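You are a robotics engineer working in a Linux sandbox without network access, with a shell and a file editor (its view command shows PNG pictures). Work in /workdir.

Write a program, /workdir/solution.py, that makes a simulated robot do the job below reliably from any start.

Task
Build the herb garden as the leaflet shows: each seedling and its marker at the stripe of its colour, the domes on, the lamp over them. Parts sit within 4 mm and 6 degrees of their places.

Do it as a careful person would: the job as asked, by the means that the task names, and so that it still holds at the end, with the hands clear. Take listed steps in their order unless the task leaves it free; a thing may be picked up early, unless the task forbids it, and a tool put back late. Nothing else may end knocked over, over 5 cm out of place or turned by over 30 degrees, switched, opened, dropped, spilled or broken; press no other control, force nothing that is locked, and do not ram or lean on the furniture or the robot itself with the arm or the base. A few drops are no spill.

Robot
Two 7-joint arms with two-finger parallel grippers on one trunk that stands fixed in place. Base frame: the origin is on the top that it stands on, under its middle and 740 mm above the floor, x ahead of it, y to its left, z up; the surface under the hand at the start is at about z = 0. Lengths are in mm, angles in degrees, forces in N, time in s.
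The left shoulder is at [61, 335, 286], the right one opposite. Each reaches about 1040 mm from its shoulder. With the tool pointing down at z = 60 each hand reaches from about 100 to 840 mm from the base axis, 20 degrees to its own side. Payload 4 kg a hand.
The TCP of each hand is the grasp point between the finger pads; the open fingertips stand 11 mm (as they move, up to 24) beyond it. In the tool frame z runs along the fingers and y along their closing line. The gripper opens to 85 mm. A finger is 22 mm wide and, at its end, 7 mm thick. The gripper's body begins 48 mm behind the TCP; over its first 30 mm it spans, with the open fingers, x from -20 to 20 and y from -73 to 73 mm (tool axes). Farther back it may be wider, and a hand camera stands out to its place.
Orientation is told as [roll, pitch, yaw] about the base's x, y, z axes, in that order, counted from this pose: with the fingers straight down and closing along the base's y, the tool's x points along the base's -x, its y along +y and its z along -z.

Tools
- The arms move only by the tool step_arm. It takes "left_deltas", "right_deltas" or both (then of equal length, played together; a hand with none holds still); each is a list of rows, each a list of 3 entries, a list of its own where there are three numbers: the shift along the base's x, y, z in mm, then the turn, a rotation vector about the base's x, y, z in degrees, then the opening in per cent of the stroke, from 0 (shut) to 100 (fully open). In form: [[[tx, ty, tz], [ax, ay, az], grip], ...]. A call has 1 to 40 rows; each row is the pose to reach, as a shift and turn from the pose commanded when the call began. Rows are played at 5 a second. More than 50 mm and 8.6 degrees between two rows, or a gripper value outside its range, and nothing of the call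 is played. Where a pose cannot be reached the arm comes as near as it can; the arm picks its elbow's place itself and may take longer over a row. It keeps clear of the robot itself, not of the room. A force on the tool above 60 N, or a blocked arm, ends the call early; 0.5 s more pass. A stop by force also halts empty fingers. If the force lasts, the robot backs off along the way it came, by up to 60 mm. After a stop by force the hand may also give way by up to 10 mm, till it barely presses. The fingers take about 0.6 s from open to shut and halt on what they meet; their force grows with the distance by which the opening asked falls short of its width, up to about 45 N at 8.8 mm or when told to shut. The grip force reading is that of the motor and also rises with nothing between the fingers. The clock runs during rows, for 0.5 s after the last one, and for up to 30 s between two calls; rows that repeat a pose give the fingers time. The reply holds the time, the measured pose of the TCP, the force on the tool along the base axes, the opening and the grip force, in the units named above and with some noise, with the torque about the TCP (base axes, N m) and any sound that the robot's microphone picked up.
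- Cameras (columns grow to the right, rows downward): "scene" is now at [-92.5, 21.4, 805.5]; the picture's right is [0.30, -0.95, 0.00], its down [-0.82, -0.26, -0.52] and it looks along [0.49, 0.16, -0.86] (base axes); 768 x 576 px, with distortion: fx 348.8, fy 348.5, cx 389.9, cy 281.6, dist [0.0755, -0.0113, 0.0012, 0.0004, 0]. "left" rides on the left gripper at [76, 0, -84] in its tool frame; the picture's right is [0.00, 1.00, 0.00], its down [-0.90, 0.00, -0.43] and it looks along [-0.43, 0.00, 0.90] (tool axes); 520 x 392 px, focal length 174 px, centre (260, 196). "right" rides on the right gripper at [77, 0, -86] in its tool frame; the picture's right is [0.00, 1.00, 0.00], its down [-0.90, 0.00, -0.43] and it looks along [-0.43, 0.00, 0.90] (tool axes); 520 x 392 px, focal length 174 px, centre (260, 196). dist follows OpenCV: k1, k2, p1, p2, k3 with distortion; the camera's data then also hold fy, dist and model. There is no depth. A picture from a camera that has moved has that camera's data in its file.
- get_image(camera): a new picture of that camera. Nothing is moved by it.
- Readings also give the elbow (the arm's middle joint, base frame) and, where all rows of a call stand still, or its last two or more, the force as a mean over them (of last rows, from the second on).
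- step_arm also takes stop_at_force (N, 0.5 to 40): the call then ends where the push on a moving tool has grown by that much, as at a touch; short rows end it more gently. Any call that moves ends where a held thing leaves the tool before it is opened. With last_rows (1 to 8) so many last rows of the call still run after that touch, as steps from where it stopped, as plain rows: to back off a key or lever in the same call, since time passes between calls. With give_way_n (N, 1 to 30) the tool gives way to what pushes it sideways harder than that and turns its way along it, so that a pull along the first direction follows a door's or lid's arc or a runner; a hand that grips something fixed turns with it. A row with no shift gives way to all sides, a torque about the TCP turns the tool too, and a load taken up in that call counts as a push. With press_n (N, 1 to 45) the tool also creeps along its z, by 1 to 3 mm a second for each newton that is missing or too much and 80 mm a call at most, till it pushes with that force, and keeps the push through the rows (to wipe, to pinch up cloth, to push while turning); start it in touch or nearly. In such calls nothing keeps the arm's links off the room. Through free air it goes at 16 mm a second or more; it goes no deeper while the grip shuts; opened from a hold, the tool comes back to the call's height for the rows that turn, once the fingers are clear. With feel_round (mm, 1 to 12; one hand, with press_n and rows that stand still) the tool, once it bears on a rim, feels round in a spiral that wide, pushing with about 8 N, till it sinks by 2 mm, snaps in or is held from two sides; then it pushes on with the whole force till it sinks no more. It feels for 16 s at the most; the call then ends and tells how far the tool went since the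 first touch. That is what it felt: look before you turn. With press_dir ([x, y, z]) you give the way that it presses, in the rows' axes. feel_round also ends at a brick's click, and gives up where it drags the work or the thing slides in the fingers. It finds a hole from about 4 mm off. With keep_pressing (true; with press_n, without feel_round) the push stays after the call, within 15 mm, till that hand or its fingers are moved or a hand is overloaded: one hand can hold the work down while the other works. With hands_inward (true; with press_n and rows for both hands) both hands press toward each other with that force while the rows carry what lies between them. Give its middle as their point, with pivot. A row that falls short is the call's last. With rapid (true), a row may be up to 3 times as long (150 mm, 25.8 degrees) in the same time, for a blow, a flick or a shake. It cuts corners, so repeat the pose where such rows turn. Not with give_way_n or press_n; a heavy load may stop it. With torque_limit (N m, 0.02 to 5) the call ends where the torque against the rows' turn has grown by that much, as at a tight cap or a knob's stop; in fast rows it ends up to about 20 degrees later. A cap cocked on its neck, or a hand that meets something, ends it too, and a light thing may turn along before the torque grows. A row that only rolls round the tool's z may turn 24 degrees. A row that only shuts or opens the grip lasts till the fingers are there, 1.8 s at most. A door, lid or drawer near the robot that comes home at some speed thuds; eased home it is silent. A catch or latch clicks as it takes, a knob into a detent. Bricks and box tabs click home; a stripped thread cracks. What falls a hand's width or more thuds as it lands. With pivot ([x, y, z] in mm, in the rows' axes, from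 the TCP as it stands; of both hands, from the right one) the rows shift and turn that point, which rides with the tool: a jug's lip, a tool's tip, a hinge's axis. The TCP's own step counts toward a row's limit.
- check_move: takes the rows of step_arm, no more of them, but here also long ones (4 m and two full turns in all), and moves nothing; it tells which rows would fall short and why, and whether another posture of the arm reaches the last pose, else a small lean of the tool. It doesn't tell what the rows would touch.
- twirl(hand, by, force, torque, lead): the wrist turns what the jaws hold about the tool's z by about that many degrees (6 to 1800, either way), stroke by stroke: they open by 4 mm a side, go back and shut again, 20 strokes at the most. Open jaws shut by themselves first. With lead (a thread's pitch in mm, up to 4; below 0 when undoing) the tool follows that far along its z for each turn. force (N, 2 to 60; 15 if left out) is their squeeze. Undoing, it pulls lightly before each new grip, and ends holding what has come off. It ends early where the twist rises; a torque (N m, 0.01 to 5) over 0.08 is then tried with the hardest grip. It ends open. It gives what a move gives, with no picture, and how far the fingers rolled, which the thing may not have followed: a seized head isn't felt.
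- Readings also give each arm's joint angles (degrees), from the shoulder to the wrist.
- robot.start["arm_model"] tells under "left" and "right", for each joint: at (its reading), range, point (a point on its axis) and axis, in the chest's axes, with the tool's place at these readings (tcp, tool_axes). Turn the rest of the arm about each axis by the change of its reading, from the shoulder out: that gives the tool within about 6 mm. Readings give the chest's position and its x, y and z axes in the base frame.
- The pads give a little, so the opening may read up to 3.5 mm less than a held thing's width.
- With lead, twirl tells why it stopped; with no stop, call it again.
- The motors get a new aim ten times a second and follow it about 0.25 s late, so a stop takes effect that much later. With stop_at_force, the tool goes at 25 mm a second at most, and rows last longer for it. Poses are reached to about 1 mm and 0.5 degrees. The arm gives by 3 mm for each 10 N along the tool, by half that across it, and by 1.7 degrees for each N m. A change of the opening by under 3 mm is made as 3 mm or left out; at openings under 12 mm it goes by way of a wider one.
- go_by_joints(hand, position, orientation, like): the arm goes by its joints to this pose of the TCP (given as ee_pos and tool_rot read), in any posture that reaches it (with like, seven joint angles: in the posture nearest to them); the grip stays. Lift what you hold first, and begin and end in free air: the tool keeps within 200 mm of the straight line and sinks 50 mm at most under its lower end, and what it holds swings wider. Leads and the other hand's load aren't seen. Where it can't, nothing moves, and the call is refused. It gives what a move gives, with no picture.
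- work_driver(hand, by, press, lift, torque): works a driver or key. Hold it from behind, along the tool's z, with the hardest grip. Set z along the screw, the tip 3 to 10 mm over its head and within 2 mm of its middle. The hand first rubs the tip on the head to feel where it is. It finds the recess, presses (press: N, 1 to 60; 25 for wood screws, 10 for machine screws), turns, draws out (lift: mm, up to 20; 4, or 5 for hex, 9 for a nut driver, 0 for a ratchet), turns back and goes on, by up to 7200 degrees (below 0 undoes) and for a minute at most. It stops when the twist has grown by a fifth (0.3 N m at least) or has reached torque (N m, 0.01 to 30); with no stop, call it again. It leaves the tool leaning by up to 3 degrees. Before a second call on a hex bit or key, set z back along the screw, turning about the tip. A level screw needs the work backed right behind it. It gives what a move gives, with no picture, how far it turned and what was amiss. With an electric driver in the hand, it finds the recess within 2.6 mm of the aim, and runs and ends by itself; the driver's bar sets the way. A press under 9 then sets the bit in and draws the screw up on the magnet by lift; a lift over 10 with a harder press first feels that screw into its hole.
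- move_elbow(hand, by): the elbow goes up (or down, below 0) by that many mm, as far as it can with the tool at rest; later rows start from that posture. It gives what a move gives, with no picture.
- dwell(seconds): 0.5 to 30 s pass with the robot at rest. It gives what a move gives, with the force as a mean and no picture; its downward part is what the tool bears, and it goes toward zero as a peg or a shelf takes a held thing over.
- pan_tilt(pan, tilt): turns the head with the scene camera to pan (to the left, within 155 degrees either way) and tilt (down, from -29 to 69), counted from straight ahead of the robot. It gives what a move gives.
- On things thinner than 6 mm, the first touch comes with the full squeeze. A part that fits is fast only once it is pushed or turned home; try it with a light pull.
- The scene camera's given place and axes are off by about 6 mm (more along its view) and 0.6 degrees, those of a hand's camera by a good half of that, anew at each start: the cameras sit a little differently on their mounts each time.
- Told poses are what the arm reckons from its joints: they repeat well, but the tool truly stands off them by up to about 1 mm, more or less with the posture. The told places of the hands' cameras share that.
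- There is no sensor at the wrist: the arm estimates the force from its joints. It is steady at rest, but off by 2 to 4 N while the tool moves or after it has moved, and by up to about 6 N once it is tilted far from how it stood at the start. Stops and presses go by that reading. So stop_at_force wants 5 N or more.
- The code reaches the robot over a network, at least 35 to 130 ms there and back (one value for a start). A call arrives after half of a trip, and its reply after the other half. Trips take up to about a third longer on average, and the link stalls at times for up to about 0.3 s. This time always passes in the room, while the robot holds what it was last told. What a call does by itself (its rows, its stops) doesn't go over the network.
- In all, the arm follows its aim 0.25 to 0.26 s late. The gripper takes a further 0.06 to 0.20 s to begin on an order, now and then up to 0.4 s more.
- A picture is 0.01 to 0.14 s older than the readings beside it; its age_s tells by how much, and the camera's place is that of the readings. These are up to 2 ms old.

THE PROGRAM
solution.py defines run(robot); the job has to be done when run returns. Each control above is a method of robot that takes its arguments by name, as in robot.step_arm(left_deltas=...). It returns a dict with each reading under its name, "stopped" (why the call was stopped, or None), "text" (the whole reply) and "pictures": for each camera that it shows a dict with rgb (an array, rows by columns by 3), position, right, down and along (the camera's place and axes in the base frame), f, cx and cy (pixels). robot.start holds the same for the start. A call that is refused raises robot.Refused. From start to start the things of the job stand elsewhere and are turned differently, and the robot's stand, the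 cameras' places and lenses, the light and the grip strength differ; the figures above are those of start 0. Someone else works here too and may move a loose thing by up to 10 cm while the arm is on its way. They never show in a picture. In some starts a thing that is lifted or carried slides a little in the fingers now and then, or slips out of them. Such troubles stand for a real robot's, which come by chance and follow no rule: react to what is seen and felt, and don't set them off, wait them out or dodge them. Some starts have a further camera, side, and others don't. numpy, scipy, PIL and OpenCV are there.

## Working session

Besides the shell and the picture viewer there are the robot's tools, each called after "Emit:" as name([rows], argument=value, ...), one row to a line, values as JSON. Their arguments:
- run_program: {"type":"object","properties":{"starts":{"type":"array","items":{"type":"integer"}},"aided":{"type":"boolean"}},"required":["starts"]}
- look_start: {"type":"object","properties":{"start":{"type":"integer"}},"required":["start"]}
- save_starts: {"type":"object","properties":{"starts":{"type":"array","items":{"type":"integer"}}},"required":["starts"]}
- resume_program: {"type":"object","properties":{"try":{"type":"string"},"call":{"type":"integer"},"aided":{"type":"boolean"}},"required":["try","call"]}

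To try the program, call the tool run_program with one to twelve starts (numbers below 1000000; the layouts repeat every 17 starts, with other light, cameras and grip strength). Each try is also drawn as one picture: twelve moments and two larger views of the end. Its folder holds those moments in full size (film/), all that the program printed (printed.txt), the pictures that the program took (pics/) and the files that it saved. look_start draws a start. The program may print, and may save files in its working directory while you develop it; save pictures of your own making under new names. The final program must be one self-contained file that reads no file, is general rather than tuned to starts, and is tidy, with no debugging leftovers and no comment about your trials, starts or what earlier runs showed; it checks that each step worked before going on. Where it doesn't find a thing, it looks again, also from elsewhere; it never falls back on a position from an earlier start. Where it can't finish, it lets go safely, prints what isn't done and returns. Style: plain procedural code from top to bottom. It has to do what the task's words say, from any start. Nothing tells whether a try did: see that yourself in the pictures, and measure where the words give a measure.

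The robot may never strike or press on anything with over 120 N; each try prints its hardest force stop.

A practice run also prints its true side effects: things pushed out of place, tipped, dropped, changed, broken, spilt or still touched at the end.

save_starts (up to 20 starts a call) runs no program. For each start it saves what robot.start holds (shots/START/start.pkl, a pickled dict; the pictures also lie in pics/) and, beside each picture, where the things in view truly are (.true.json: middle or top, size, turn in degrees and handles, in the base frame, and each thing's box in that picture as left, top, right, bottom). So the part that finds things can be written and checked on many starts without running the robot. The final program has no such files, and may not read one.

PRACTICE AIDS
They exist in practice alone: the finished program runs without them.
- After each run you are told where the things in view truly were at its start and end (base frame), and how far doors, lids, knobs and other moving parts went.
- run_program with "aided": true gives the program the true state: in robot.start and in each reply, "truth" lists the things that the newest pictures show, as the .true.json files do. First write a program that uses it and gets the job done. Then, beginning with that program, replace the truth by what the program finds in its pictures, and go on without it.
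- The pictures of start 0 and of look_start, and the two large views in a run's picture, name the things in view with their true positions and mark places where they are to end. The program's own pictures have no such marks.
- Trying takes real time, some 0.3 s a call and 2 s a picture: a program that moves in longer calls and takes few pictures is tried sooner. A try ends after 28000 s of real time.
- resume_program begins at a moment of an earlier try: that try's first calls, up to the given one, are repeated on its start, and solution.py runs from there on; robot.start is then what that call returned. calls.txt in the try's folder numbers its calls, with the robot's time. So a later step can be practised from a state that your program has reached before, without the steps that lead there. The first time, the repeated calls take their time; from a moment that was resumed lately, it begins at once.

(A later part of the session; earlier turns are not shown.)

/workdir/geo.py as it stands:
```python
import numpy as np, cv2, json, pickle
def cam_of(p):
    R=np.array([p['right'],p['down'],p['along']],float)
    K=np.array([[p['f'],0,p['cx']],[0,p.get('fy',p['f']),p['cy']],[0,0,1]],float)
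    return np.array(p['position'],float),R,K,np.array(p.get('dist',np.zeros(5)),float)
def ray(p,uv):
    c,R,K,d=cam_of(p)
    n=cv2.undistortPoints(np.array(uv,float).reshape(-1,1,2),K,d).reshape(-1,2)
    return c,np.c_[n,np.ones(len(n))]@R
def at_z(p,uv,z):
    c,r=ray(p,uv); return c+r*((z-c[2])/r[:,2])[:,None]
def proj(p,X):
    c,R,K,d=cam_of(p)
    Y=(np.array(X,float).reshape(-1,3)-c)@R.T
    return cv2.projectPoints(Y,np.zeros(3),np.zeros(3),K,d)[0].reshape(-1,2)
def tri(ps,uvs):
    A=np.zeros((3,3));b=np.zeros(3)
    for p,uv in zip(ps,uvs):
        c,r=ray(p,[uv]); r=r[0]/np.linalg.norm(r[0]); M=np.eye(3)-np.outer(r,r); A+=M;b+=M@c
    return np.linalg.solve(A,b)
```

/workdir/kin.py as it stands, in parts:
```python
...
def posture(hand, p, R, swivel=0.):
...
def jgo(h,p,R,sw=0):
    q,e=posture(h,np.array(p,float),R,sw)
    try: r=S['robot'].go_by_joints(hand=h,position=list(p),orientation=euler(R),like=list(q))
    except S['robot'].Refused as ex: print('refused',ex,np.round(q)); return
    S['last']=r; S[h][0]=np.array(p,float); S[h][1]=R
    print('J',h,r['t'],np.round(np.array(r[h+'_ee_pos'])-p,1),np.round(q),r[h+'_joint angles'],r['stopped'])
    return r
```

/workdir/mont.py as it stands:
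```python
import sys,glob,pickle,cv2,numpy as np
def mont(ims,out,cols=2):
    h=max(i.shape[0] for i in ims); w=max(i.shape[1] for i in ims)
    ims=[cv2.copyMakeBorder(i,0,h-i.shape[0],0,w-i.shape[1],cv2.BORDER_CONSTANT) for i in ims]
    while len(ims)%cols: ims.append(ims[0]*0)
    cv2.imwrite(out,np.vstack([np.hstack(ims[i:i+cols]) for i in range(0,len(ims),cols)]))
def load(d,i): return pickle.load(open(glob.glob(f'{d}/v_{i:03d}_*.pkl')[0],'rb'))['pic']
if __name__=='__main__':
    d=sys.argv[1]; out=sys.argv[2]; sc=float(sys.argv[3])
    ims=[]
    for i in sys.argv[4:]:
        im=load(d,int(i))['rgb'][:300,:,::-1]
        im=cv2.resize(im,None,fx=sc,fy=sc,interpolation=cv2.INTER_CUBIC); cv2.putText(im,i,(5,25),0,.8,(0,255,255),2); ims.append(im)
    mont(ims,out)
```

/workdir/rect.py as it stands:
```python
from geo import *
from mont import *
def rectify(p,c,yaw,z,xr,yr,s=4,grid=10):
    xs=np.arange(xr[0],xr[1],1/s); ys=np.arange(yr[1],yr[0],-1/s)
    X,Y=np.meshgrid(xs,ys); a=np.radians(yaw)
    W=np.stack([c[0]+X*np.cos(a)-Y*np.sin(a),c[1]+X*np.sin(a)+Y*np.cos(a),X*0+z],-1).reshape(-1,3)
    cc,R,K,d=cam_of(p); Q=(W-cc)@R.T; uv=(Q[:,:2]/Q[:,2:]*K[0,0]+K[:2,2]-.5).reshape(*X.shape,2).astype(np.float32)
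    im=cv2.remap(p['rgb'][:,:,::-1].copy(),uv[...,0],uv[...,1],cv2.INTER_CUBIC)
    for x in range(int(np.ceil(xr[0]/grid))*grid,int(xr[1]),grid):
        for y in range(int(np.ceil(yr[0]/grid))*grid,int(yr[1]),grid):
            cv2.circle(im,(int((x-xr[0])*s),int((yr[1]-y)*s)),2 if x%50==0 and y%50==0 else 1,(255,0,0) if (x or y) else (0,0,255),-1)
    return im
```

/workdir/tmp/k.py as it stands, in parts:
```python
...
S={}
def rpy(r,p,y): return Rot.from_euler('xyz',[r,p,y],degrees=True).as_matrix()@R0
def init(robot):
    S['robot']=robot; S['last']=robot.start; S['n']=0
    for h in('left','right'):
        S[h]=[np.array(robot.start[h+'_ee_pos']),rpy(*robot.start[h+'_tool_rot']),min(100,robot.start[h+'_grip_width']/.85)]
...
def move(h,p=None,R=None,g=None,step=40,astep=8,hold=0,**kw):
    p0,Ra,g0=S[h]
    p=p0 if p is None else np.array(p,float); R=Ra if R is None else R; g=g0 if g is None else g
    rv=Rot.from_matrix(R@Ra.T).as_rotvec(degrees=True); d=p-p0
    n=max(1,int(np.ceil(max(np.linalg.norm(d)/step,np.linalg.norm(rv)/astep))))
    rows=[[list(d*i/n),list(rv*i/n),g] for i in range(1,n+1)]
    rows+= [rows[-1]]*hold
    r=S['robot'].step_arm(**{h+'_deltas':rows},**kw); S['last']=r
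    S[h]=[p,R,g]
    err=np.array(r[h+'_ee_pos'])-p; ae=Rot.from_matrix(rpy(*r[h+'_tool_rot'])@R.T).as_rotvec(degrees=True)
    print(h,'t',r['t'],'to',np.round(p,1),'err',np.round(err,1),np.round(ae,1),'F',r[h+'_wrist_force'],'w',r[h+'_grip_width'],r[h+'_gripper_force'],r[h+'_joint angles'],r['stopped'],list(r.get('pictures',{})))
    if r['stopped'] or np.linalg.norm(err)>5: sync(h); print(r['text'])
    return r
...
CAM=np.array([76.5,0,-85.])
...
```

```bash
cd /workdir; grep -E "^(left t|right t|J|refused|stopped)" runs/006_start1/printed.txt | cut -c1-250 | awk 'NR<34 || /stopped/ || /w [0-9]\./'; ls runs/006_start1/*.pkl | xargs -n1 basename | tr '\n' ' '; python3 mont.py runs/006_start1 tmp/a.png 1.5 4 5 6 7 12 13 14 15
```

```text
J right 4.0 [-0.1 -0.3  0.1] [ -3.   6.  -0. 102.   0.  72.  93.] [-5.0, 5.8, -1.6, 101.8, 0.3, 72.7, 93.4] None
J left 6.9 [0.1 0.3 0.1] [ 25.  -2.   0. 120.   0.  62.  95.] [18.7, -1.7, -5.6, 119.5, 0.0, 62.2, 95.5] None
left t 8.4 to [260. 230. 130.] err [-0.8  0.3 -0.5] [0.3 0.1 0. ] F [-0.9, -0.4, 0.0] w 85.2 0.2 [24.5, 7.3, -2.3, 139.8, 0.9, 33.0, 92.4] None []
left t 10.8 to [260. 230. 130.] err [ 0.3  0.  -0.4] [-0.2 -0.3  0. ] F [-1.0, -0.2, -0.3] w 85.2 0.0 [31.9, 6.9, 6.4, 140.2, -1.5, 32.6, 25.7] None []
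left t 13.2 to [260. 230. 130.] err [-0.2  0.  -0.7] [-0.1  0.3  0.3] F [-1.7, -0.3, 0.3] w 85.2 0.1 [39.7, 7.2, 15.2, 140.2, -3.7, 33.1, -41.9] None []
left t 15.2 to [260. 230. 130.] err [-0.2  0.  -0.3] [-0.2  0.2 -0. ] F [0.4, -0.2, -0.7] w 85.2 0.1 [45.4, 7.1, 21.5, 140.4, -5.1, 33.2, -89.7] None []
left t 18.2 to [300. 230. 300.] err [-0.2 -0.3  0.3] [0.  0.  0.1] F [-0.6, 1.9, -0.2] w 85.2 0.0 [51.7, -6.9, 26.0, 113.7, 3.2, 72.5, -7.0] None []
J left 23.6 [ 0.1  0.5 -0.1] [-53.  12.  -0.  85.   0.  83.  73.] [-51.6, 12.1, 2.1, 84.8, -0.3, 83.2, 73.8] None
J right 29.9 [-0.3  0.2  0.2] [ 46.  12.   0.  94.  -0.  74. -16.] [44.7, 11.9, -1.5, 94.3, 0.3, 73.7, -15.9] None
right t 31.4 to [300. -20. 180.] err [-0.6 -0.1  0.3] [0. 0. 0.] F [-0.9, 0.3, 1.2] w 85.2 0.0 [41.6, 33.9, -0.4, 89.8, -13.1, 78.2, -26.9] None []
right t 32.8 to [250. 120. 200.] err [0.2 0.6 0.3] [-0.1 -0.1  0.2] F [0.2, -0.2, 0.4] w 85.2 0.0 [66.5, 29.8, -0.9, 87.0, 0.6, 63.3, -37.3] None []
right t 34.2 to [220. 220. 130.] err [-0.1  0.2  0. ] [-0.1 -0.1  0.1] F [-0.8, 0.7, 0.4] w 85.2 0.1 [73.2, 44.6, -0.9, 73.2, 0.8, 62.4, -44.1] None []
right t 36.4 to [220. 220. 130.] err [0.4 0.6 0.2] [ 0.1 -0.3  0.2] F [0.1, 1.6, 0.0] w 85.2 0.1 [65.5, 45.7, -16.0, 73.0, 13.1, 62.9, 7.4] None []
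right t 38.6 to [220. 220. 130.] err [0.1 0.5 0.3] [-0.2 -0.1  0.1] F [-0.2, 0.6, -0.4] w 85.2 0.0 [58.5, 48.5, -30.7, 72.2, 25.0, 65.9, 59.3] None []
right t 40.8 to [220. 220. 130.] err [-0.2  0.4  0.3] [0.1 0.1 0.3] F [-1.3, 0.7, 0.8] w 85.2 0.0 [52.5, 52.3, -44.5, 72.2, 36.3, 69.5, 112.3] None []
right t 45.3 to [330.   0. 350.] err [ 0.5 -0.  -0.2] [-0.1 -0.1 -0.1] F [-0.2, 0.9, 0.3] w 85.2 0.0 [39.9, 16.5, -14.8, 79.7, 4.3, 84.4, -0.6] None []
J right 49.8 [0.4 0.5 0.3] [ 55.  17.   0. 108.   4.  10.  -4.] [53.6, 17.1, -1.3, 107.6, 4.8, 10.3, -5.3] None
J right 59.1 [-1.1  0.  -1.2] [ 55.  48.  -0. 136. 179.  93. 180.] [97.9, 69.4, 63.1, 137.5, 175.4, 89.6, 123.2] None
J left 61.6 [-0.3 -0.1  0.1] [-12.   4.   0.  85.  -0.  91.  92.] [-13.3, 4.4, -1.5, 84.8, 0.1, 90.7, 91.9] None
left t 63.6 to [470. 246. 400.] err [ 0.5 -0.7 -0.6] [0.1 0.2 0.1] F [-1.7, 0.4, -0.7] w 85.2 0.0 [1.0, 15.4, -14.9, 72.1, 4.0, 93.2, 110.7] None []
left t 64.8 to [470. 246. 290.] err [-0.3 -0.2  0.3] [0.1 0.2 0.2] F [-2.4, 1.5, -0.1] w 85.2 0.0 [0.3, 17.1, -15.1, 90.0, 4.7, 73.7, 109.7] None []
left t 67.8 to [470. 246. 400.] err [ 0.  -0.5  0.3] [-0.1 -0.   0.1] F [-0.7, 1.6, -0.8] w 85.2 0.0 [10.4, 14.4, -1.4, 72.6, 0.2, 92.9, 24.2] None []
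left t 69.0 to [470. 246. 290.] err [-0.1  0.1  0.5] [-0.1 -0.  -0. ] F [0.7, -0.5, 0.6] w 85.2 0.1 [12.0, 16.1, 0.9, 90.6, -0.4, 73.3, 25.0] None []
left t 72.0 to [470. 246. 400.] err [ 0.1 -0.1 -0.3] [ 0.2 -0.2  0.2] F [-1.5, 0.0, -1.4] w 85.2 0.2 [22.0, 14.2, 14.4, 73.3, -3.2, 92.8, -62.4] None []
left t 73.1 to [470. 246. 290.] err [ 0.2 -0.5 -0.1] [ 0.2 -0.   0.1] F [-2.4, -1.7, 0.1] w 85.2 0.0 [21.8, 16.2, 13.5, 90.9, -3.6, 73.4, -61.8] None []
left t 76.1 to [454. 224. 400.] err [ 0.2 -0.1 -0.1] [ 0.1 -0.1 -0.2] F [-2.0, -0.1, 0.5] w 0.0 23.4 [14.1, 12.9, -1.1, 74.6, 0.3, 92.4, 21.0] None []
left t 77.2 to [470. 246. 290.] err [-0.3  0.1 -0.5] [ 0.1  0.1 -0.1] F [-1.7, -0.5, 0.6] w 0.0 23.0 [11.1, 16.3, -0.4, 90.5, 0.1, 73.3, 24.5] None []
left t 78.4 to [454. 224. 400.] err [-0.6  0.   0.9] [ 0.  -0.1 -0.1] F [0.0, 1.4, -0.6] w 0.0 23.2 [13.8, 12.7, -1.6, 74.7, 0.4, 92.4, 20.8] None []
left t 79.7 to [401. 305. 360.] err [-0.6  0.6 -0.4] [-0.1 -0.1 -0. ] F [-2.5, -0.3, -1.4] w 0.0 23.4 [5.7, 3.8, 2.0, 92.8, -0.2, 83.3, 32.3] None []
left t 82.4 to [401. 305. 360.] err [-0.1 -0.3  0.2] [-0.2  0.   0. ] F [-3.2, -1.7, 0.2] w 20.8 0.0 [2.0, 4.1, -2.1, 92.5, 0.0, 83.4, 113.0] None []
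left t 84.3 to [401. 305. 108.] err [1.  0.5 4.1] [ 0.4 -0.4  0.1] F [-1.2, 1.6, 9.8] w 20.8 0.0 [4.7, 21.9, 0.6, 122.3, 0.2, 35.4, 112.6] None []
left t 85.4 to [401. 305.  68.] err [13.9  0.1 41.5] [ 3.7 -3.9  0.2] F [-1.3, -0.1, 3.3] w 20.8 0.1 [10.8, 21.9, 4.3, 123.4, 5.0, 31.4, 105.7] stopped in row 2 (left hand): the force on the tool passed its limit at 84 N (the readings are from after 
stopped in row 2 (left hand): the force on the tool passed its limit at 84 N (the readings are from after the stop); the commanded pose is now the measured one
left t 86.9 to [414.9 305.1 109.5] err [1.2 0.1 1. ] [-1.  0. -0.] F [-1.5, 3.2, 4.9] w 0.0 23.6 [9.0, 21.9, 3.2, 123.1, 3.7, 31.6, 107.6] None []
left t 87.7 to [401. 305. 118.] err [-0.7  0.3 -1. ] [-1.3  0.2 -0. ] F [0.0, -0.8, -1.9] w 0.0 23.2 [8.7, 19.5, 2.8, 125.2, 3.5, 31.9, 107.7] None []
left t 89.9 to [401. 305. 400.] err [-0.4 -0.4 -0.9] [-1.4  0.1 -0. ] F [-3.8, 2.1, 0.7] w 0.0 23.6 [7.7, 1.1, 1.2, 88.7, 2.8, 86.8, 110.2] None []
left t 91.0 to [454. 224. 400.] err [ 0.2 -0.4 -1.1] [-1.1  0.5  0. ] F [-0.2, 0.5, -1.0] w 0.0 23.2 [12.0, 13.2, -2.7, 74.4, -0.6, 92.6, 111.4] None []
left t 91.7 to [454. 224. 366.] err [-0.7  0.2 -0.8] [-1.3  0.4  0.1] F [-0.6, -0.4, 0.1] w 0.0 23.2 [11.7, 13.1, -2.9, 80.8, -0.6, 86.3, 111.5] None []
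left t 94.7 to [454. 224. 400.] err [ 0.2  0.3 -0.4] [-0.7 -1.3  0. ] F [-3.1, 2.9, -1.5] w 0.0 23.3 [23.1, 11.7, 11.2, 76.4, -2.7, 90.7, 23.8] None []
left t 95.5 to [454. 224. 366.] err [ 0.4  0.2 -0.9] [-0.7 -1.2 -0.1] F [-2.1, 0.3, 1.0] w 0.0 23.5 [22.9, 11.9, 10.8, 82.4, -2.7, 84.6, 23.9] None []
left t 98.4 to [454. 224. 400.] err [-0.1 -0.1 -0.8] [ 1.3 -0.3  0. ] F [-0.4, -0.2, 1.4] w 0.0 23.4 [31.6, 13.0, 21.2, 75.3, -3.3, 92.5, -65.1] None []
left t 99.2 to [454. 224. 366.] err [ 0.1  0.3 -0.3] [ 1.3 -0.4  0. ] F [0.4, 0.5, 0.4] w 0.0 23.1 [31.7, 12.9, 20.8, 81.5, -3.2, 86.2, -65.2] None []
left t 100.2 to [454. 224. 420.] err [-0.2 -0.4 -1.1] [ 1.2 -0.5  0. ] F [-2.1, 0.8, -2.9] w 0.0 23.6 [31.2, 12.9, 20.8, 71.8, -3.2, 95.8, -65.2] None []
left t 105.1 to [401. 305. 400.] err [ 0.1  0.  -0.3] [-1.6  0.1  0.2] F [-1.4, -0.5, -0.5] w 0.0 23.3 [10.1, 3.6, 8.3, 85.8, -2.1, 90.7, 115.0] None []
left t 107.1 to [401. 305. 128.] err [-0.4  0.3 -1. ] [-1.6  0.2  0.3] F [-1.6, 0.5, 0.6] w 0.0 23.1 [10.3, 20.0, 9.9, 121.2, -7.8, 39.5, 121.7] None []
left t 108.7 to [401.  305.   68.5] err [ 0.6  0.6 44.8] [-1.1  0.   0.1] F [-0.4, 1.4, 1.0] w 0.0 23.6 [10.2, 21.8, 9.4, 122.3, -7.7, 36.4, 121.6] stopped in row 3 (left hand): the force on the tool changed by as much as was asked; the commanded pos
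stopped in row 3 (left hand): the force on the tool changed by as much as was asked; the commanded pose now lies on the row's line, as far along as the tool got
left t 118.9 to [487. 355.  84.] err [-0.5 -0.5  0.3] [-0.4  0.3  0.1] F [-3.3, 0.1, -0.1] w 6.8 28.5 [3.6, 33.3, 10.5, 107.9, -9.5, 39.9, 129.5] None []
left t 120.1 to [487. 355. 134.] err [-1.2 -0.7  0.5] [-0.4  0.3  0.1] F [-2.8, 0.9, -0.1] w 6.8 29.0 [4.1, 28.0, 11.1, 105.1, -7.5, 47.9, 127.7] None []
left t 122.0 to [487. 355. 400.] err [-0.7 -0.6  0. ] [-0.4  0.3  0.1] F [-0.3, 0.8, -1.9] w 6.8 28.5 [5.0, 15.7, 12.5, 71.0, -3.7, 93.9, 123.7] None []
left t 124.8 to [454. 224. 400.] err [-0.6 -0.6 -0.1] [-0.3 -0.1 -0.4] F [-0.6, 1.0, -0.9] w 6.8 28.6 [29.3, 12.7, 19.5, 75.4, -4.5, 92.4, 25.9] None []
left t 125.5 to [454. 224. 374.] err [-0.5 -0.9 -0.5] [-0.3 -0.   0.1] F [-0.6, -0.1, -0.8] w 6.8 28.1 [29.3, 12.8, 19.1, 80.2, -4.5, 87.6, 25.5] None []
left t 126.5 to [454. 224. 420.] err [-1.2 -0.1  0.4] [-0.3 -0.   0.1] F [-1.3, 1.0, -1.5] w 6.8 28.4 [28.7, 12.8, 19.0, 71.5, -4.5, 96.2, 25.4] None []
left t 129.3 to [487. 355. 400.] err [-0.7 -0.3 -0.5] [-0.3  0.4  0.1] F [-1.4, -0.6, 0.0] w 6.8 28.5 [6.1, 15.8, 14.0, 71.1, -4.0, 93.9, 124.1] None []
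left t 131.2 to [487. 355. 144.] err [-0.5 -0.6  0.2] [-0.2  0.2  0.2] F [-1.9, 1.8, -0.1] w 6.8 28.7 [4.8, 27.2, 11.8, 104.3, -7.3, 49.5, 127.4] None []
left t 134.1 to [487.  355.   84.5] err [-0.7 -0.5 -0.2] [-0.3  0.4  0.2] F [0.1, 0.6, -1.6] w 6.8 28.3 [4.1, 33.3, 11.1, 108.0, -9.8, 40.0, 129.6] None []
v_000_cal.pkl v_001_cal.pkl v_002_cal.pkl v_003_cal.pkl v_004_trunk.pkl v_005_trunk.pkl v_006_trunk.pkl v_007_trunk.pkl v_008_cal.pkl v_009_cal.pkl v_010_cal.pkl v_011_cal.pkl v_012_hand.pkl v_013_hand.pkl v_014_hand.pkl v_015_hand.pkl v_016_marker_grasp.pkl v_017_marker.pkl v_018_marker.pkl v_019_marker.pkl v_020_marker_held.pkl v_021_float_grasp.pkl v_022_float.pkl v_023_float_held.pkl 
```

View /workdir/tmp/a.png

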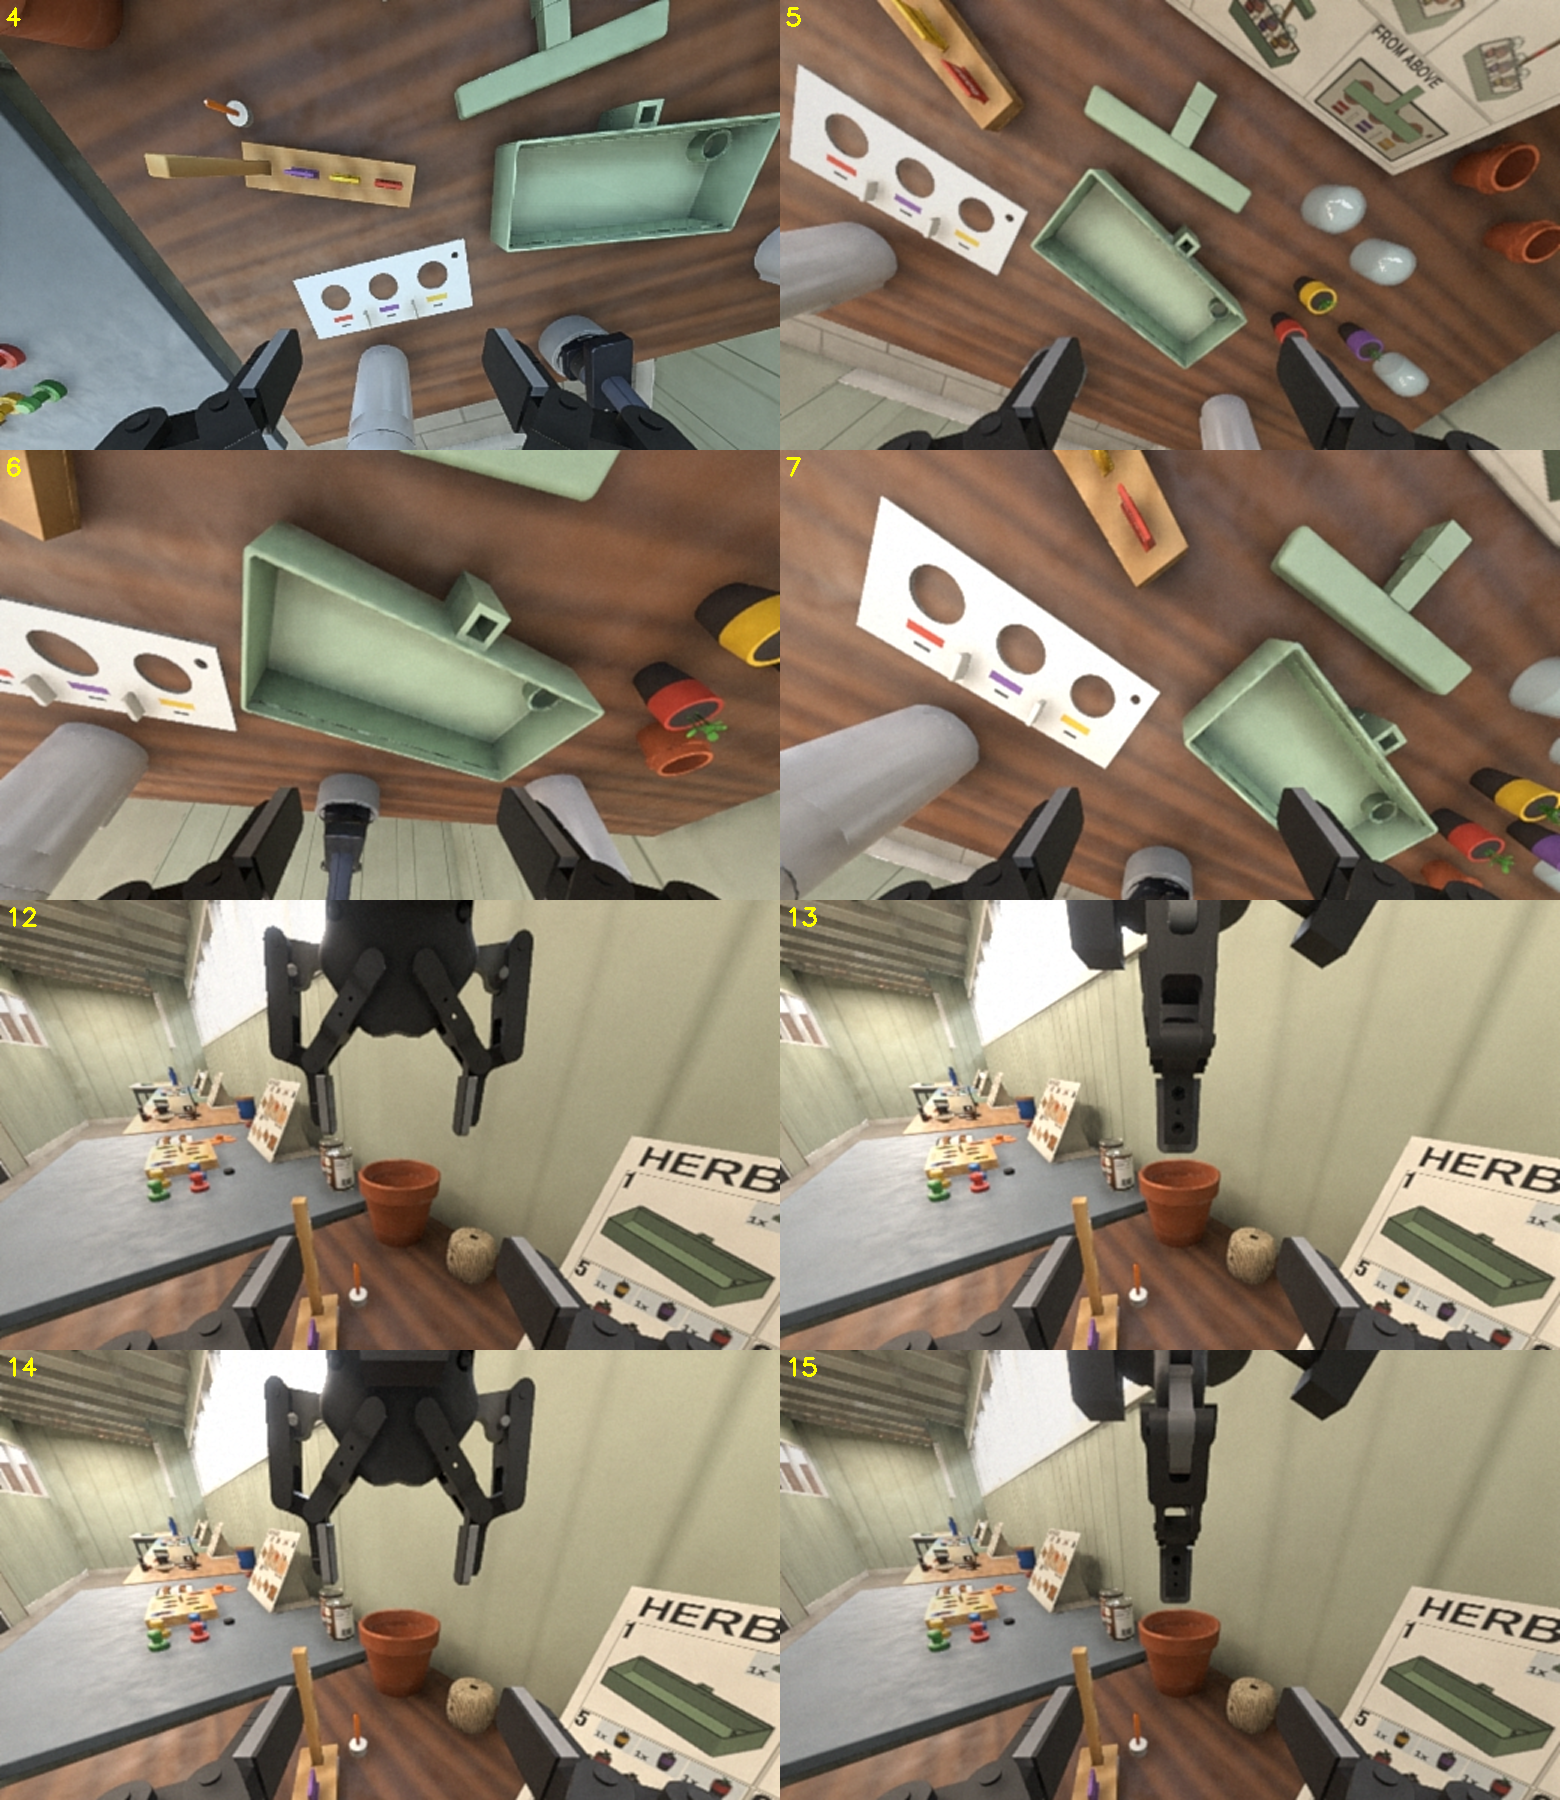

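```bash
cd /workdir; cat >> rect.py <<'EOF'
def rectplane(p,o,ex,ey,xr,yr,s=3,grid=10):
    xs=np.arange(xr[0],xr[1],1/s); ys=np.arange(yr[1],yr[0],-1/s)
    X,Y=np.meshgrid(xs,ys)
    W=np.array(o)+X.reshape(-1,1)*np.array(ex)+Y.reshape(-1,1)*np.array(ey)
    cc,R,K,d=cam_of(p); Q=(W-cc)@R.T; uv=(Q[:,:2]/Q[:,2:]*K[0,0]+K[:2,2]-.5).reshape(*X.shape,2).astype(np.float32)
    im=cv2.remap(p['rgb'][:,:,::-1].copy(),uv[...,0],uv[...,1],cv2.INTER_CUBIC)
    for x in range(int(np.ceil(xr[0]/grid))*grid,int(xr[1]),grid):
        for y in range(int(np.ceil(yr[0]/grid))*grid,int(yr[1]),grid):
            cv2.circle(im,(int((x-xr[0])*s),int((yr[1]-y)*s)),2 if x%50==0 and y%50==0 else 1,(255,100,0) if (x or y) else (0,0,255),-1)
    return im
EOF
python3 -c "
from rect import *
d='runs/006_start1'
ex=[.809,-.588,0]
mont([rectplane(load(d,i),(470,246,290),ex,(0,0,1),(-110,110),(-40,130)) for i in(12,13,15)]+[rectplane(load(d,22),(454,224,374),ex,(0,0,1),(-110,110),(-100,70))],'tmp/a.png',2)
"; python3 mont.py runs/006_start1 tmp/b.png 1.3 21 23
```

```text
(no output)
```

View /workdir/tmp/a.png

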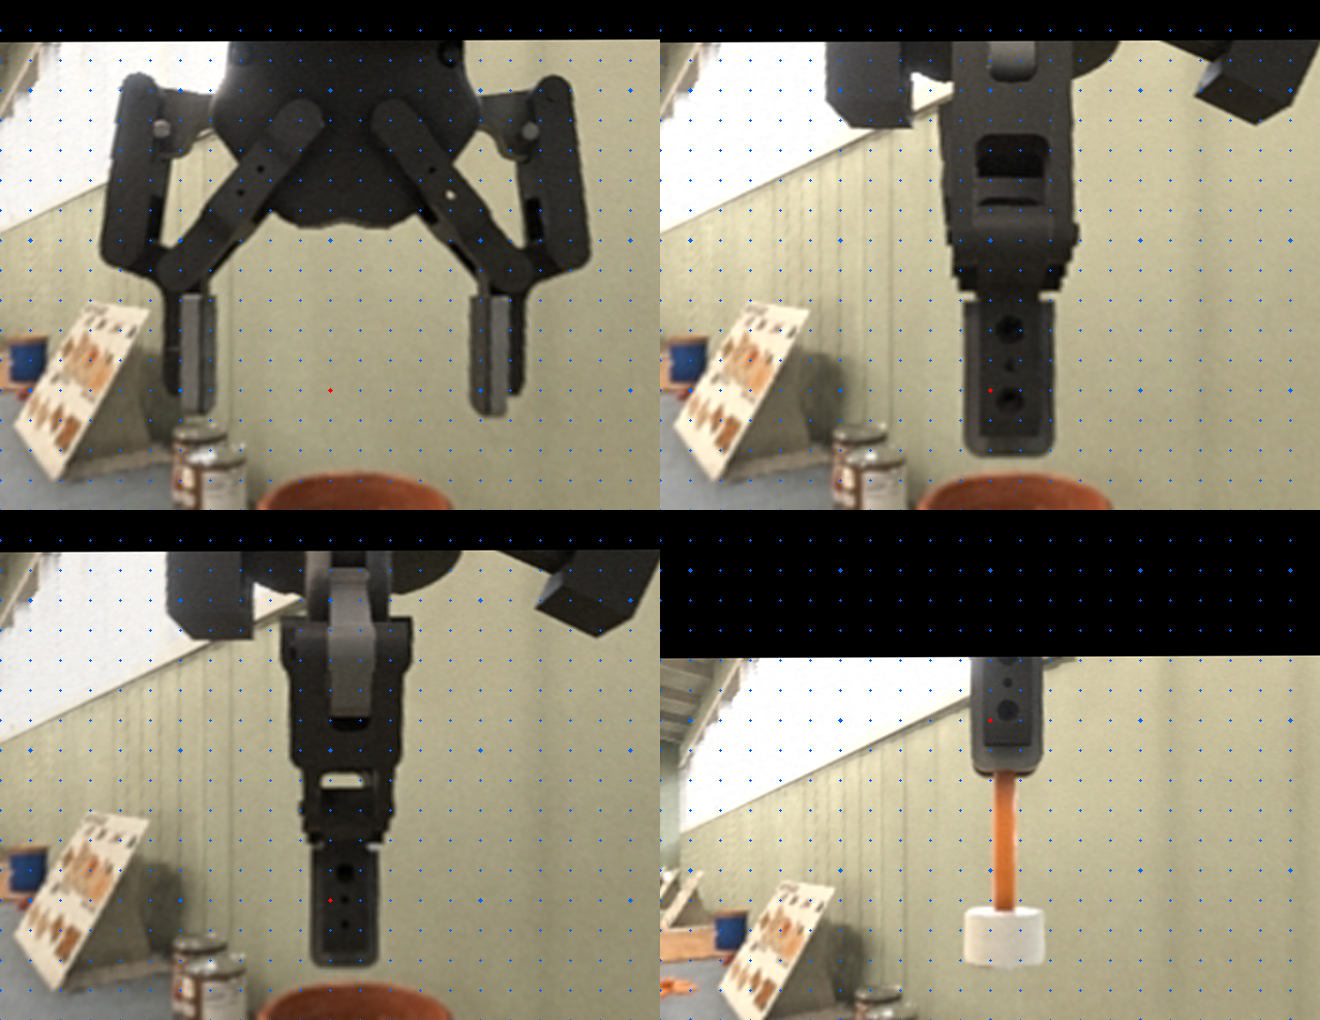

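View /workdir/tmp/b.png

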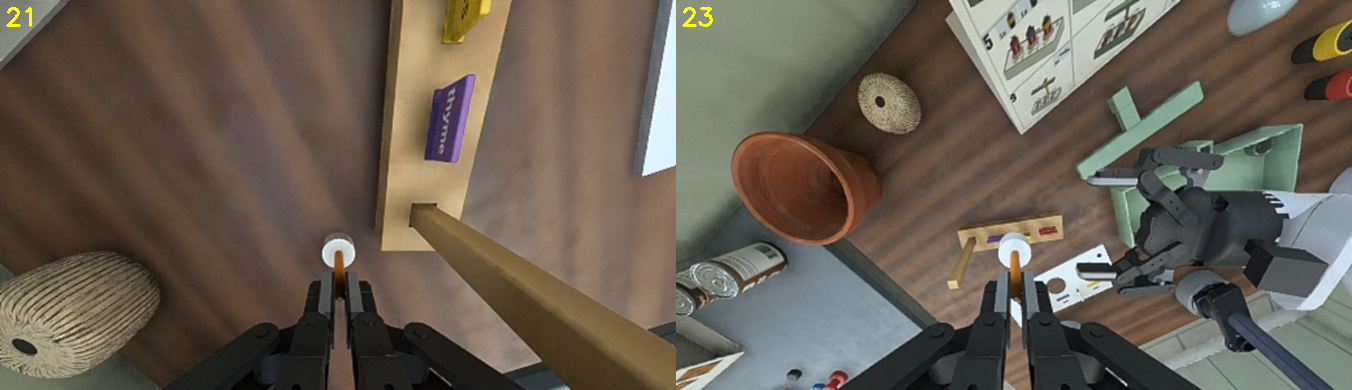

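```bash
cd /workdir; cat xlib.py kin.py > tmp/k.py; python3 -c "
import sys; sys.path.insert(0,'tmp')
from k import *
np.set_printoptions(suppress=True,precision=1,linewidth=200)
R=rpy(0,-50,0); p=np.array([520,-60,270.]); print(posture('left',p,R), p+R@CAM, R@[-.43,0,.9])
"
cat xlib.py kin.py > tmp/base.py; sed -i 's/p0,Ra,g0=S\[h\]/sync(h); p0,Ra,g0=S[h]/' tmp/base.py; cp tmp/base.py solution.py; cat >> solution.py <<'EOF'
def snap2(cam,tag):
    r=S['robot'].get_image(camera=cam); p=r['pictures'][cam]
    pickle.dump({'pic':p,'read':{k:v for k,v in S['last'].items() if k!='pictures'}},open(f'v_{S["n"]:03d}_{tag}.pkl','wb')); S['n']+=1
def grip(h,g):
    r=S['robot'].step_arm(**{h+'_deltas':[[[0,0,0],[0,0,0],g]]}); S['last']=r; S[h][2]=g; print('grip',g,r[h+'_grip_width'],r[h+'_gripper_force'])
def show(h,o,tag,p,yaw,g0,g1,views):
    p=np.array(p,float); R=rpy(0,0,yaw)
    move(h,[p[0],p[1],300],R,g0); move(h,p+[0,0,60]); snap2(h,tag+'_pre'); move(h,p,step=20,stop_at_force=10)
    grip(h,g1); snap2(h,tag+'_grasp')
    move(h,p+[0,0,50],step=20); move(h,[p[0],p[1],300]); snap2(h,tag+'_held')
    for q,RR in views:
        move(h,q,RR); snap2(o,tag)
    move(h,[p[0],p[1],300],R); move(h,p+[0,0,40]); move(h,p+[0,0,0.3],step=10,stop_at_force=8)
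    grip(h,g0); move(h,p+[0,0,60]); move(h,[p[0],p[1],300])
def run(robot):
    init(robot)
    jgo('right',[400,-350,300],rpy(0,0,-90))
    jgo('left',[400,100,330],rpy(0,0,60))
    # left observes toward -y
    move('left',[400,100,300],rpy(0,0,0)); move('left',[430,-30,290],rpy(0,0,-10)); 
    jgo('left',[430,-30,290],rpy(0,0,-20)); 
    move('left',[450,0,300],rpy(0,-45,-10))
    print(S['last']['text'])
    c=S['left'][0]+S['left'][1]@CAM; print(c)
    P=np.array([560,-110,340.])
    show('right','left','pot',[554,-464,62],-90,85,0,[(P,rpy(0,0,-130)),(P+[0,0,10],rpy(0,25,-140))])
    show('right','left','seed',[328,-396,68],-90,65,0,[(P,rpy(0,0,-130))])
    show('right','left','dome',[438,-328,50],-100,85,62,[(P,rpy(0,0,-130)),(P+[0,0,10],rpy(0,30,-140))])
    show('right','left','lamp',[425,-5,28],-180,55,0,[([560,-60,380],rpy(0,0,-200)),([590,-60,360],rpy(0,-50,-190)),([590,-60,360],rpy(0,50,-10-360))][:2])
    move('right',[400,-350,300],rpy(0,0,-90))
    move('left',[400,200,330],rpy(0,0,-20))
    jgo('left',[400,300,330],rpy(0,0,60))
    jgo('right',[450,0,300],rpy(0,0,10)); move('right',[450,0,300],rpy(0,-45,10))
    P=np.array([545,95,335.])
    show('left','right','marker',[353,212,66],63,25,0,[(P,rpy(0,0,40)),(P,rpy(0,0,130))])
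    move('left',[400,300,330],rpy(0,0,60))
    move('right',[450,0,300],rpy(0,0,10))
EOF
```

```text
(array([60.2, 28. ,  0. , 98.9, 66.7, 46.4, 73.6]), array([158.1, 158.4, 657.7])) [405.7 -60.  266. ] [ 1.   0.  -0.2]
```

Emit:
run_program(starts=[1])

```text
start 1: the program ran to its end; ended at 157 s after 106 calls; force stops 1, the hardest at 60 N; side effects: none; picture: runs/007_start1/film.png
truly, at the start (base frame, mm): herb garden tank middle [264.0, -56.0, 31.0], turned -104.0 degrees; water level float middle [487.0, 355.0, 37.0], turned 94.0 degrees; planting deck middle [200.0, 274.0, 11.0], turned -96.0 degrees; wick pot middle [215.0, -367.0, 26.0], turned -67.0 degrees; basil seedling middle [285.0, -283.0, 40.0], turned -118.0 degrees; basil marker middle [353.0, 212.0, 33.0], turned -117.0 degrees; seedling dome middle [456.0, -214.0, 30.0], turned -97.0 degrees; wick pot middle [586.0, -346.0, 26.0], turned 109.0 degrees; thyme seedling middle [328.0, -396.0, 40.0], turned -28.0 degrees; thyme marker middle [401.0, 305.0, 33.0], turned -117.0 degrees; seedling dome middle [438.0, -328.0, 30.0], turned -83.0 degrees; wick pot middle [554.0, -464.0, 26.0], turned 124.0 degrees; chives seedling middle [353.0, -274.0, 40.0], turned -18.0 degrees; chives marker middle [377.0, 259.0, 33.0], turned -117.0 degrees; seedling dome middle [312.0, -522.0, 30.0], turned -121.0 degrees; lamp post middle [423.0, 349.0, 101.0], turned -117.0 degrees
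truly, at the end (base frame, mm): herb garden tank middle [264.0, -56.0, 31.0], turned -104.0 degrees; water level float middle [487.0, 355.0, 37.0], turned 94.0 degrees; planting deck middle [200.0, 274.0, 11.0], turned -96.0 degrees; wick pot middle [215.0, -367.0, 26.0], turned -67.0 degrees; basil seedling middle [285.0, -283.0, 40.0], turned -118.0 degrees; basil marker middle [354.0, 213.0, 33.0], turned -117.0 degrees; seedling dome middle [456.0, -214.0, 30.0], turned -97.0 degrees; wick pot middle [586.0, -346.0, 26.0], turned 109.0 degrees; thyme seedling middle [329.0, -395.0, 40.0], turned -16.0 degrees; thyme marker middle [401.0, 305.0, 33.0], turned -117.0 degrees; seedling dome middle [439.0, -328.0, 30.0], turned -84.0 degrees; wick pot middle [553.0, -464.0, 26.0], turned 124.0 degrees; chives seedling middle [353.0, -274.0, 40.0], turned -18.0 degrees; chives marker middle [377.0, 259.0, 33.0], turned -117.0 degrees; seedling dome middle [312.0, -522.0, 30.0], turned -121.0 degrees; lamp post middle [423.0, 349.0, 101.0], turned -117.0 degrees
  5.   5.  -0.  98.   0.  78. 115.] [-1.3, 4.8, -6.9, 97.3, 0.7, 77.9, 114.2] None
J right 128.1 [ 0.1 -0.2 -0.2] [ 40.  28.  -0.  70.   0.  81. 150.] [39.2, 28.6, -1.3, 69.9, 0.4, 81.7, 149.5] None
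right t 130.0 to [450.   0. 300.] err [0.5 0.4 0.1] [-0.1 -0.2  0.2] F [0.1, 0.1, 0.7] w 47.2 0.1 [78.9, 11.4, 23.6, 114.3, 53.9, 33.8, 92.7] None []
left t 131.2 to [353. 212. 300.] err [-0.2 -0.1  0.3] [-0.   0.1 -0.1] F [-1.6, 1.9, -0.2] w 21.2 0.2 [8.0, 2.8, -14.3, 105.2, 0.6, 72.2, 94.7] None []
left t 132.8 to [353. 212. 126.] err [-0.6  0.4 -0.5] [-0.1  0.2 -0.1] F [-0.9, 0.6, -0.9] w 21.2 0.1 [14.6, 18.1, -8.3, 125.3, 3.7, 37.1, 91.6] None []
left t 135.8 to [353. 212.  66.] err [ 0.4 -0.3  0.3] [-0.  -0.1  0. ] F [0.3, 1.4, -0.3] w 21.2 0.1 [16.2, 26.8, -6.7, 129.0, 6.5, 24.6, 89.0] None []
grip 0 4.0 25.2
left t 138.1 to [353. 212. 116.] err [0.2 0.5 0.7] [0. 0. 0.] F [-0.7, 1.2, -1.5] w 4.0 25.5 [14.0, 19.4, -9.1, 125.9, 4.7, 35.2, 90.7] None []
left t 139.7 to [353. 212. 300.] err [ 0.3 -0.1 -0.2] [-0.  -0.1  0.1] F [-0.8, 0.4, -0.6] w 4.0 25.0 [10.8, 2.7, -11.1, 105.3, 0.2, 72.1, 95.2] None []
left t 141.4 to [545.  95. 335.] err [ 0.  -0.8 -0.3] [0.  0.1 0.4] F [-1.9, -0.2, -1.7] w 4.0 25.2 [19.9, 33.1, -12.3, 56.7, 6.6, 90.9, 109.5] None []
left t 144.4 to [545.  95. 335.] err [ 0.1  0.8 -0.1] [ 0.   0.  -0.5] F [-0.7, 0.9, -1.4] w 4.0 25.0 [28.3, 32.1, 5.5, 57.5, -2.9, 90.5, 26.7] None []
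left t 146.8 to [353. 212. 300.] err [-0.7 -0.1 -0.1] [-0.  -0.4 -0.1] F [-1.8, 0.8, 1.0] w 4.0 25.3 [18.5, 2.0, -3.5, 106.0, 0.2, 71.6, 95.0] None []
left t 148.3 to [353. 212. 106.] err [ 0.3  0.1 -0.5] [0.  0.1 0.1] F [-2.2, 1.4, -1.4] w 4.0 25.3 [18.6, 20.4, -3.9, 127.2, 2.8, 32.1, 92.3] None []
left t 150.4 to [353.  212.   66.3] err [-0.1 -0.1  1. ] [-0.1  0.   0. ] F [-1.9, -1.1, -0.1] w 4.0 25.4 [19.2, 26.3, -3.4, 129.6, 3.9, 23.9, 91.1] None []
grip 25 20.8 0.2
left t 152.5 to [353. 212. 126.] err [ 0.2  0.  -0.2] [-0.  -0.1 -0.1] F [-0.8, 0.6, 0.2] w 20.8 0.1 [19.3, 17.5, -3.0, 125.8, 1.7, 36.2, 93.4] None []
left t 154.0 to [353. 212. 300.] err [-0.7  0.4  0.2] [-0.  -0.1  0.1] F [-0.1, 1.5, 2.6] w 20.8 0.0 [17.6, 1.9, -4.3, 106.0, 0.2, 71.6, 94.9] None []
left t 155.3 to [400. 300. 330.] err [ 0.5  0.1 -0.4] [0.3 0.2 0. ] F [0.1, 0.7, -2.3] w 20.8 0.1 [8.0, 4.7, 3.2, 97.4, 0.1, 78.1, 115.1] None []
right t 157.4 to [450.   0. 300.] err [-0.6 -0.3  0.6] [ 0.2 -0.1 -0.1] F [-0.6, 0.4, 0.1] w 47.2 0.1 [39.5, 28.2, -0.9, 70.4, 0.3, 81.3, 149.5] None []
```

```bash
cd /workdir; grep -E "^(left t|right t|grip|refused|stopped)" runs/007_start1/printed.txt | cut -c1-330 | awk '/stopped/ || /grip/'; ls runs/007_start1/*.pkl | xargs -n1 basename | tr '\n' ' '; python3 mont.py runs/007_start1 tmp/a.png 1.6 3 8 12 13 17 18 22 23
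```

```text
grip 0 44.0 26.2
grip 85 72.8 0.1
grip 0 37.6 29.5
grip 65 55.2 0.1
grip 62 51.6 21.5
right t 77.8 to [ 438. -328.  100.] err [  0.2   0.  -19.9] [0. 0. 0.] F [-0.6, 1.1, 0.4] w 53.2 0.1 [-0.6, 29.3, -1.1, 117.5, 1.3, 33.2, 78.4] stopped in row 2 (right hand): the held thing left the tool; the commanded pose is now the measured one []
stopped in row 2 (right hand): the held thing left the tool; the commanded pose is now the measured one
right t 88.7 to [ 438.  -328.    50.3] err [ 0.5  0.3 13.1] [-0.  -0.1 -0. ] F [-1.3, 1.0, 2.4] w 53.6 0.8 [-1.4, 31.6, -1.8, 118.1, 1.5, 30.3, 78.4] stopped in row 4 (right hand): the force on the tool changed by as much as was asked; the commanded pose now lies on the row's line, as far along as the tool got []
stopped in row 4 (right hand): the force on the tool changed by as much as was asked; the commanded pose now lies on the row's line, as far along as the tool got
grip 85 72.4 0.1
right t 95.2 to [425.  -5. 300.] err [  2.6 -40.8  -4.1] [ 2.2 -0.3  4.8] F [-1.2, -1.0, 1.4] w 46.4 0.2 [53.1, 21.6, 24.5, 83.2, -10.9, 75.9, -22.8] stopped in row 10 (left hand): the arm was blocked (hand on the other arm); the commanded pose is now the measured one []
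stopped in row 10 (left hand): the arm was blocked (hand on the other arm); the commanded pose is now the measured one
grip 0 0.0 23.3
right t 101.3 to [425.  -5. 300.] err [  0.8 -17.5 -37.8] [-3.3  2.2 -1.2] F [0.0, 0.8, 0.3] w 0.0 23.3 [54.3, 27.6, 23.3, 80.3, -10.9, 76.9, -27.1] stopped in row 4 (right hand): the arm was blocked (hand on the other arm); the commanded pose is now the measured one []
stopped in row 4 (right hand): the arm was blocked (hand on the other arm); the commanded pose is now the measured one
right t 107.3 to [425.  -5.  68.] err [ -0.3   0.2 167.5] [2.6 1.4 1.3] F [-17.8, 6.8, -16.8] w 0.0 0.1 [38.9, 27.1, -0.4, 84.7, -4.0, 67.4, -39.4] stopped in row 4 (right hand): the force on the tool passed its limit at 60 N (the readings are from after the stop); the commanded pose is now the measured one []
stopped in row 4 (right hand): the force on the tool passed its limit at 60 N (the readings are from after the stop); the commanded pose is now the measured one
right t 108.9 to [425.   -5.   28.3] err [  4.3   0.6 199.3] [ 0.3 -2.   0.6] F [0.0, 0.0, 0.8] w 0.0 0.1 [39.4, 26.8, -0.2, 86.7, -2.9, 63.9, -39.4] stopped in row 3 (right hand): the force on the tool changed by as much as was asked (hand on the other arm); the commanded pose now lies on the row's line, as far along as the too
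stopped in row 3 (right hand): the force on the tool changed by as much as was asked (hand on the other arm); the commanded pose now lies on the row's line, as far along as the tool got
grip 55 46.4 0.1
right t 113.6 to [425.  -5. 300.] err [ -4.9  -9.7 -39.8] [-5.9  2.5  0.1] F [0.0, -0.1, 0.2] w 47.2 0.0 [41.2, 27.6, 0.2, 78.9, 0.0, 76.7, -42.0] stopped in row 6 (right hand): the arm was blocked (hand on the other arm); the commanded pose is now the measured one []
stopped in row 6 (right hand): the arm was blocked (hand on the other arm); the commanded pose is now the measured one
grip 0 4.0 25.2
grip 25 20.8 0.2
v_000_pot_pre.pkl v_001_pot_grasp.pkl v_002_pot_held.pkl v_003_pot.pkl v_004_pot.pkl v_005_seed_pre.pkl v_006_seed_grasp.pkl v_007_seed_held.pkl v_008_seed.pkl v_009_dome_pre.pkl v_010_dome_grasp.pkl v_011_dome_held.pkl v_012_dome.pkl v_013_dome.pkl v_014_lamp_pre.pkl v_015_lamp_grasp.pkl v_016_lamp_held.pkl v_017_lamp.pkl v_018_lamp.pkl v_019_marker_pre.pkl v_020_marker_grasp.pkl v_021_marker_held.pkl v_022_marker.pkl v_023_marker.pkl 
```

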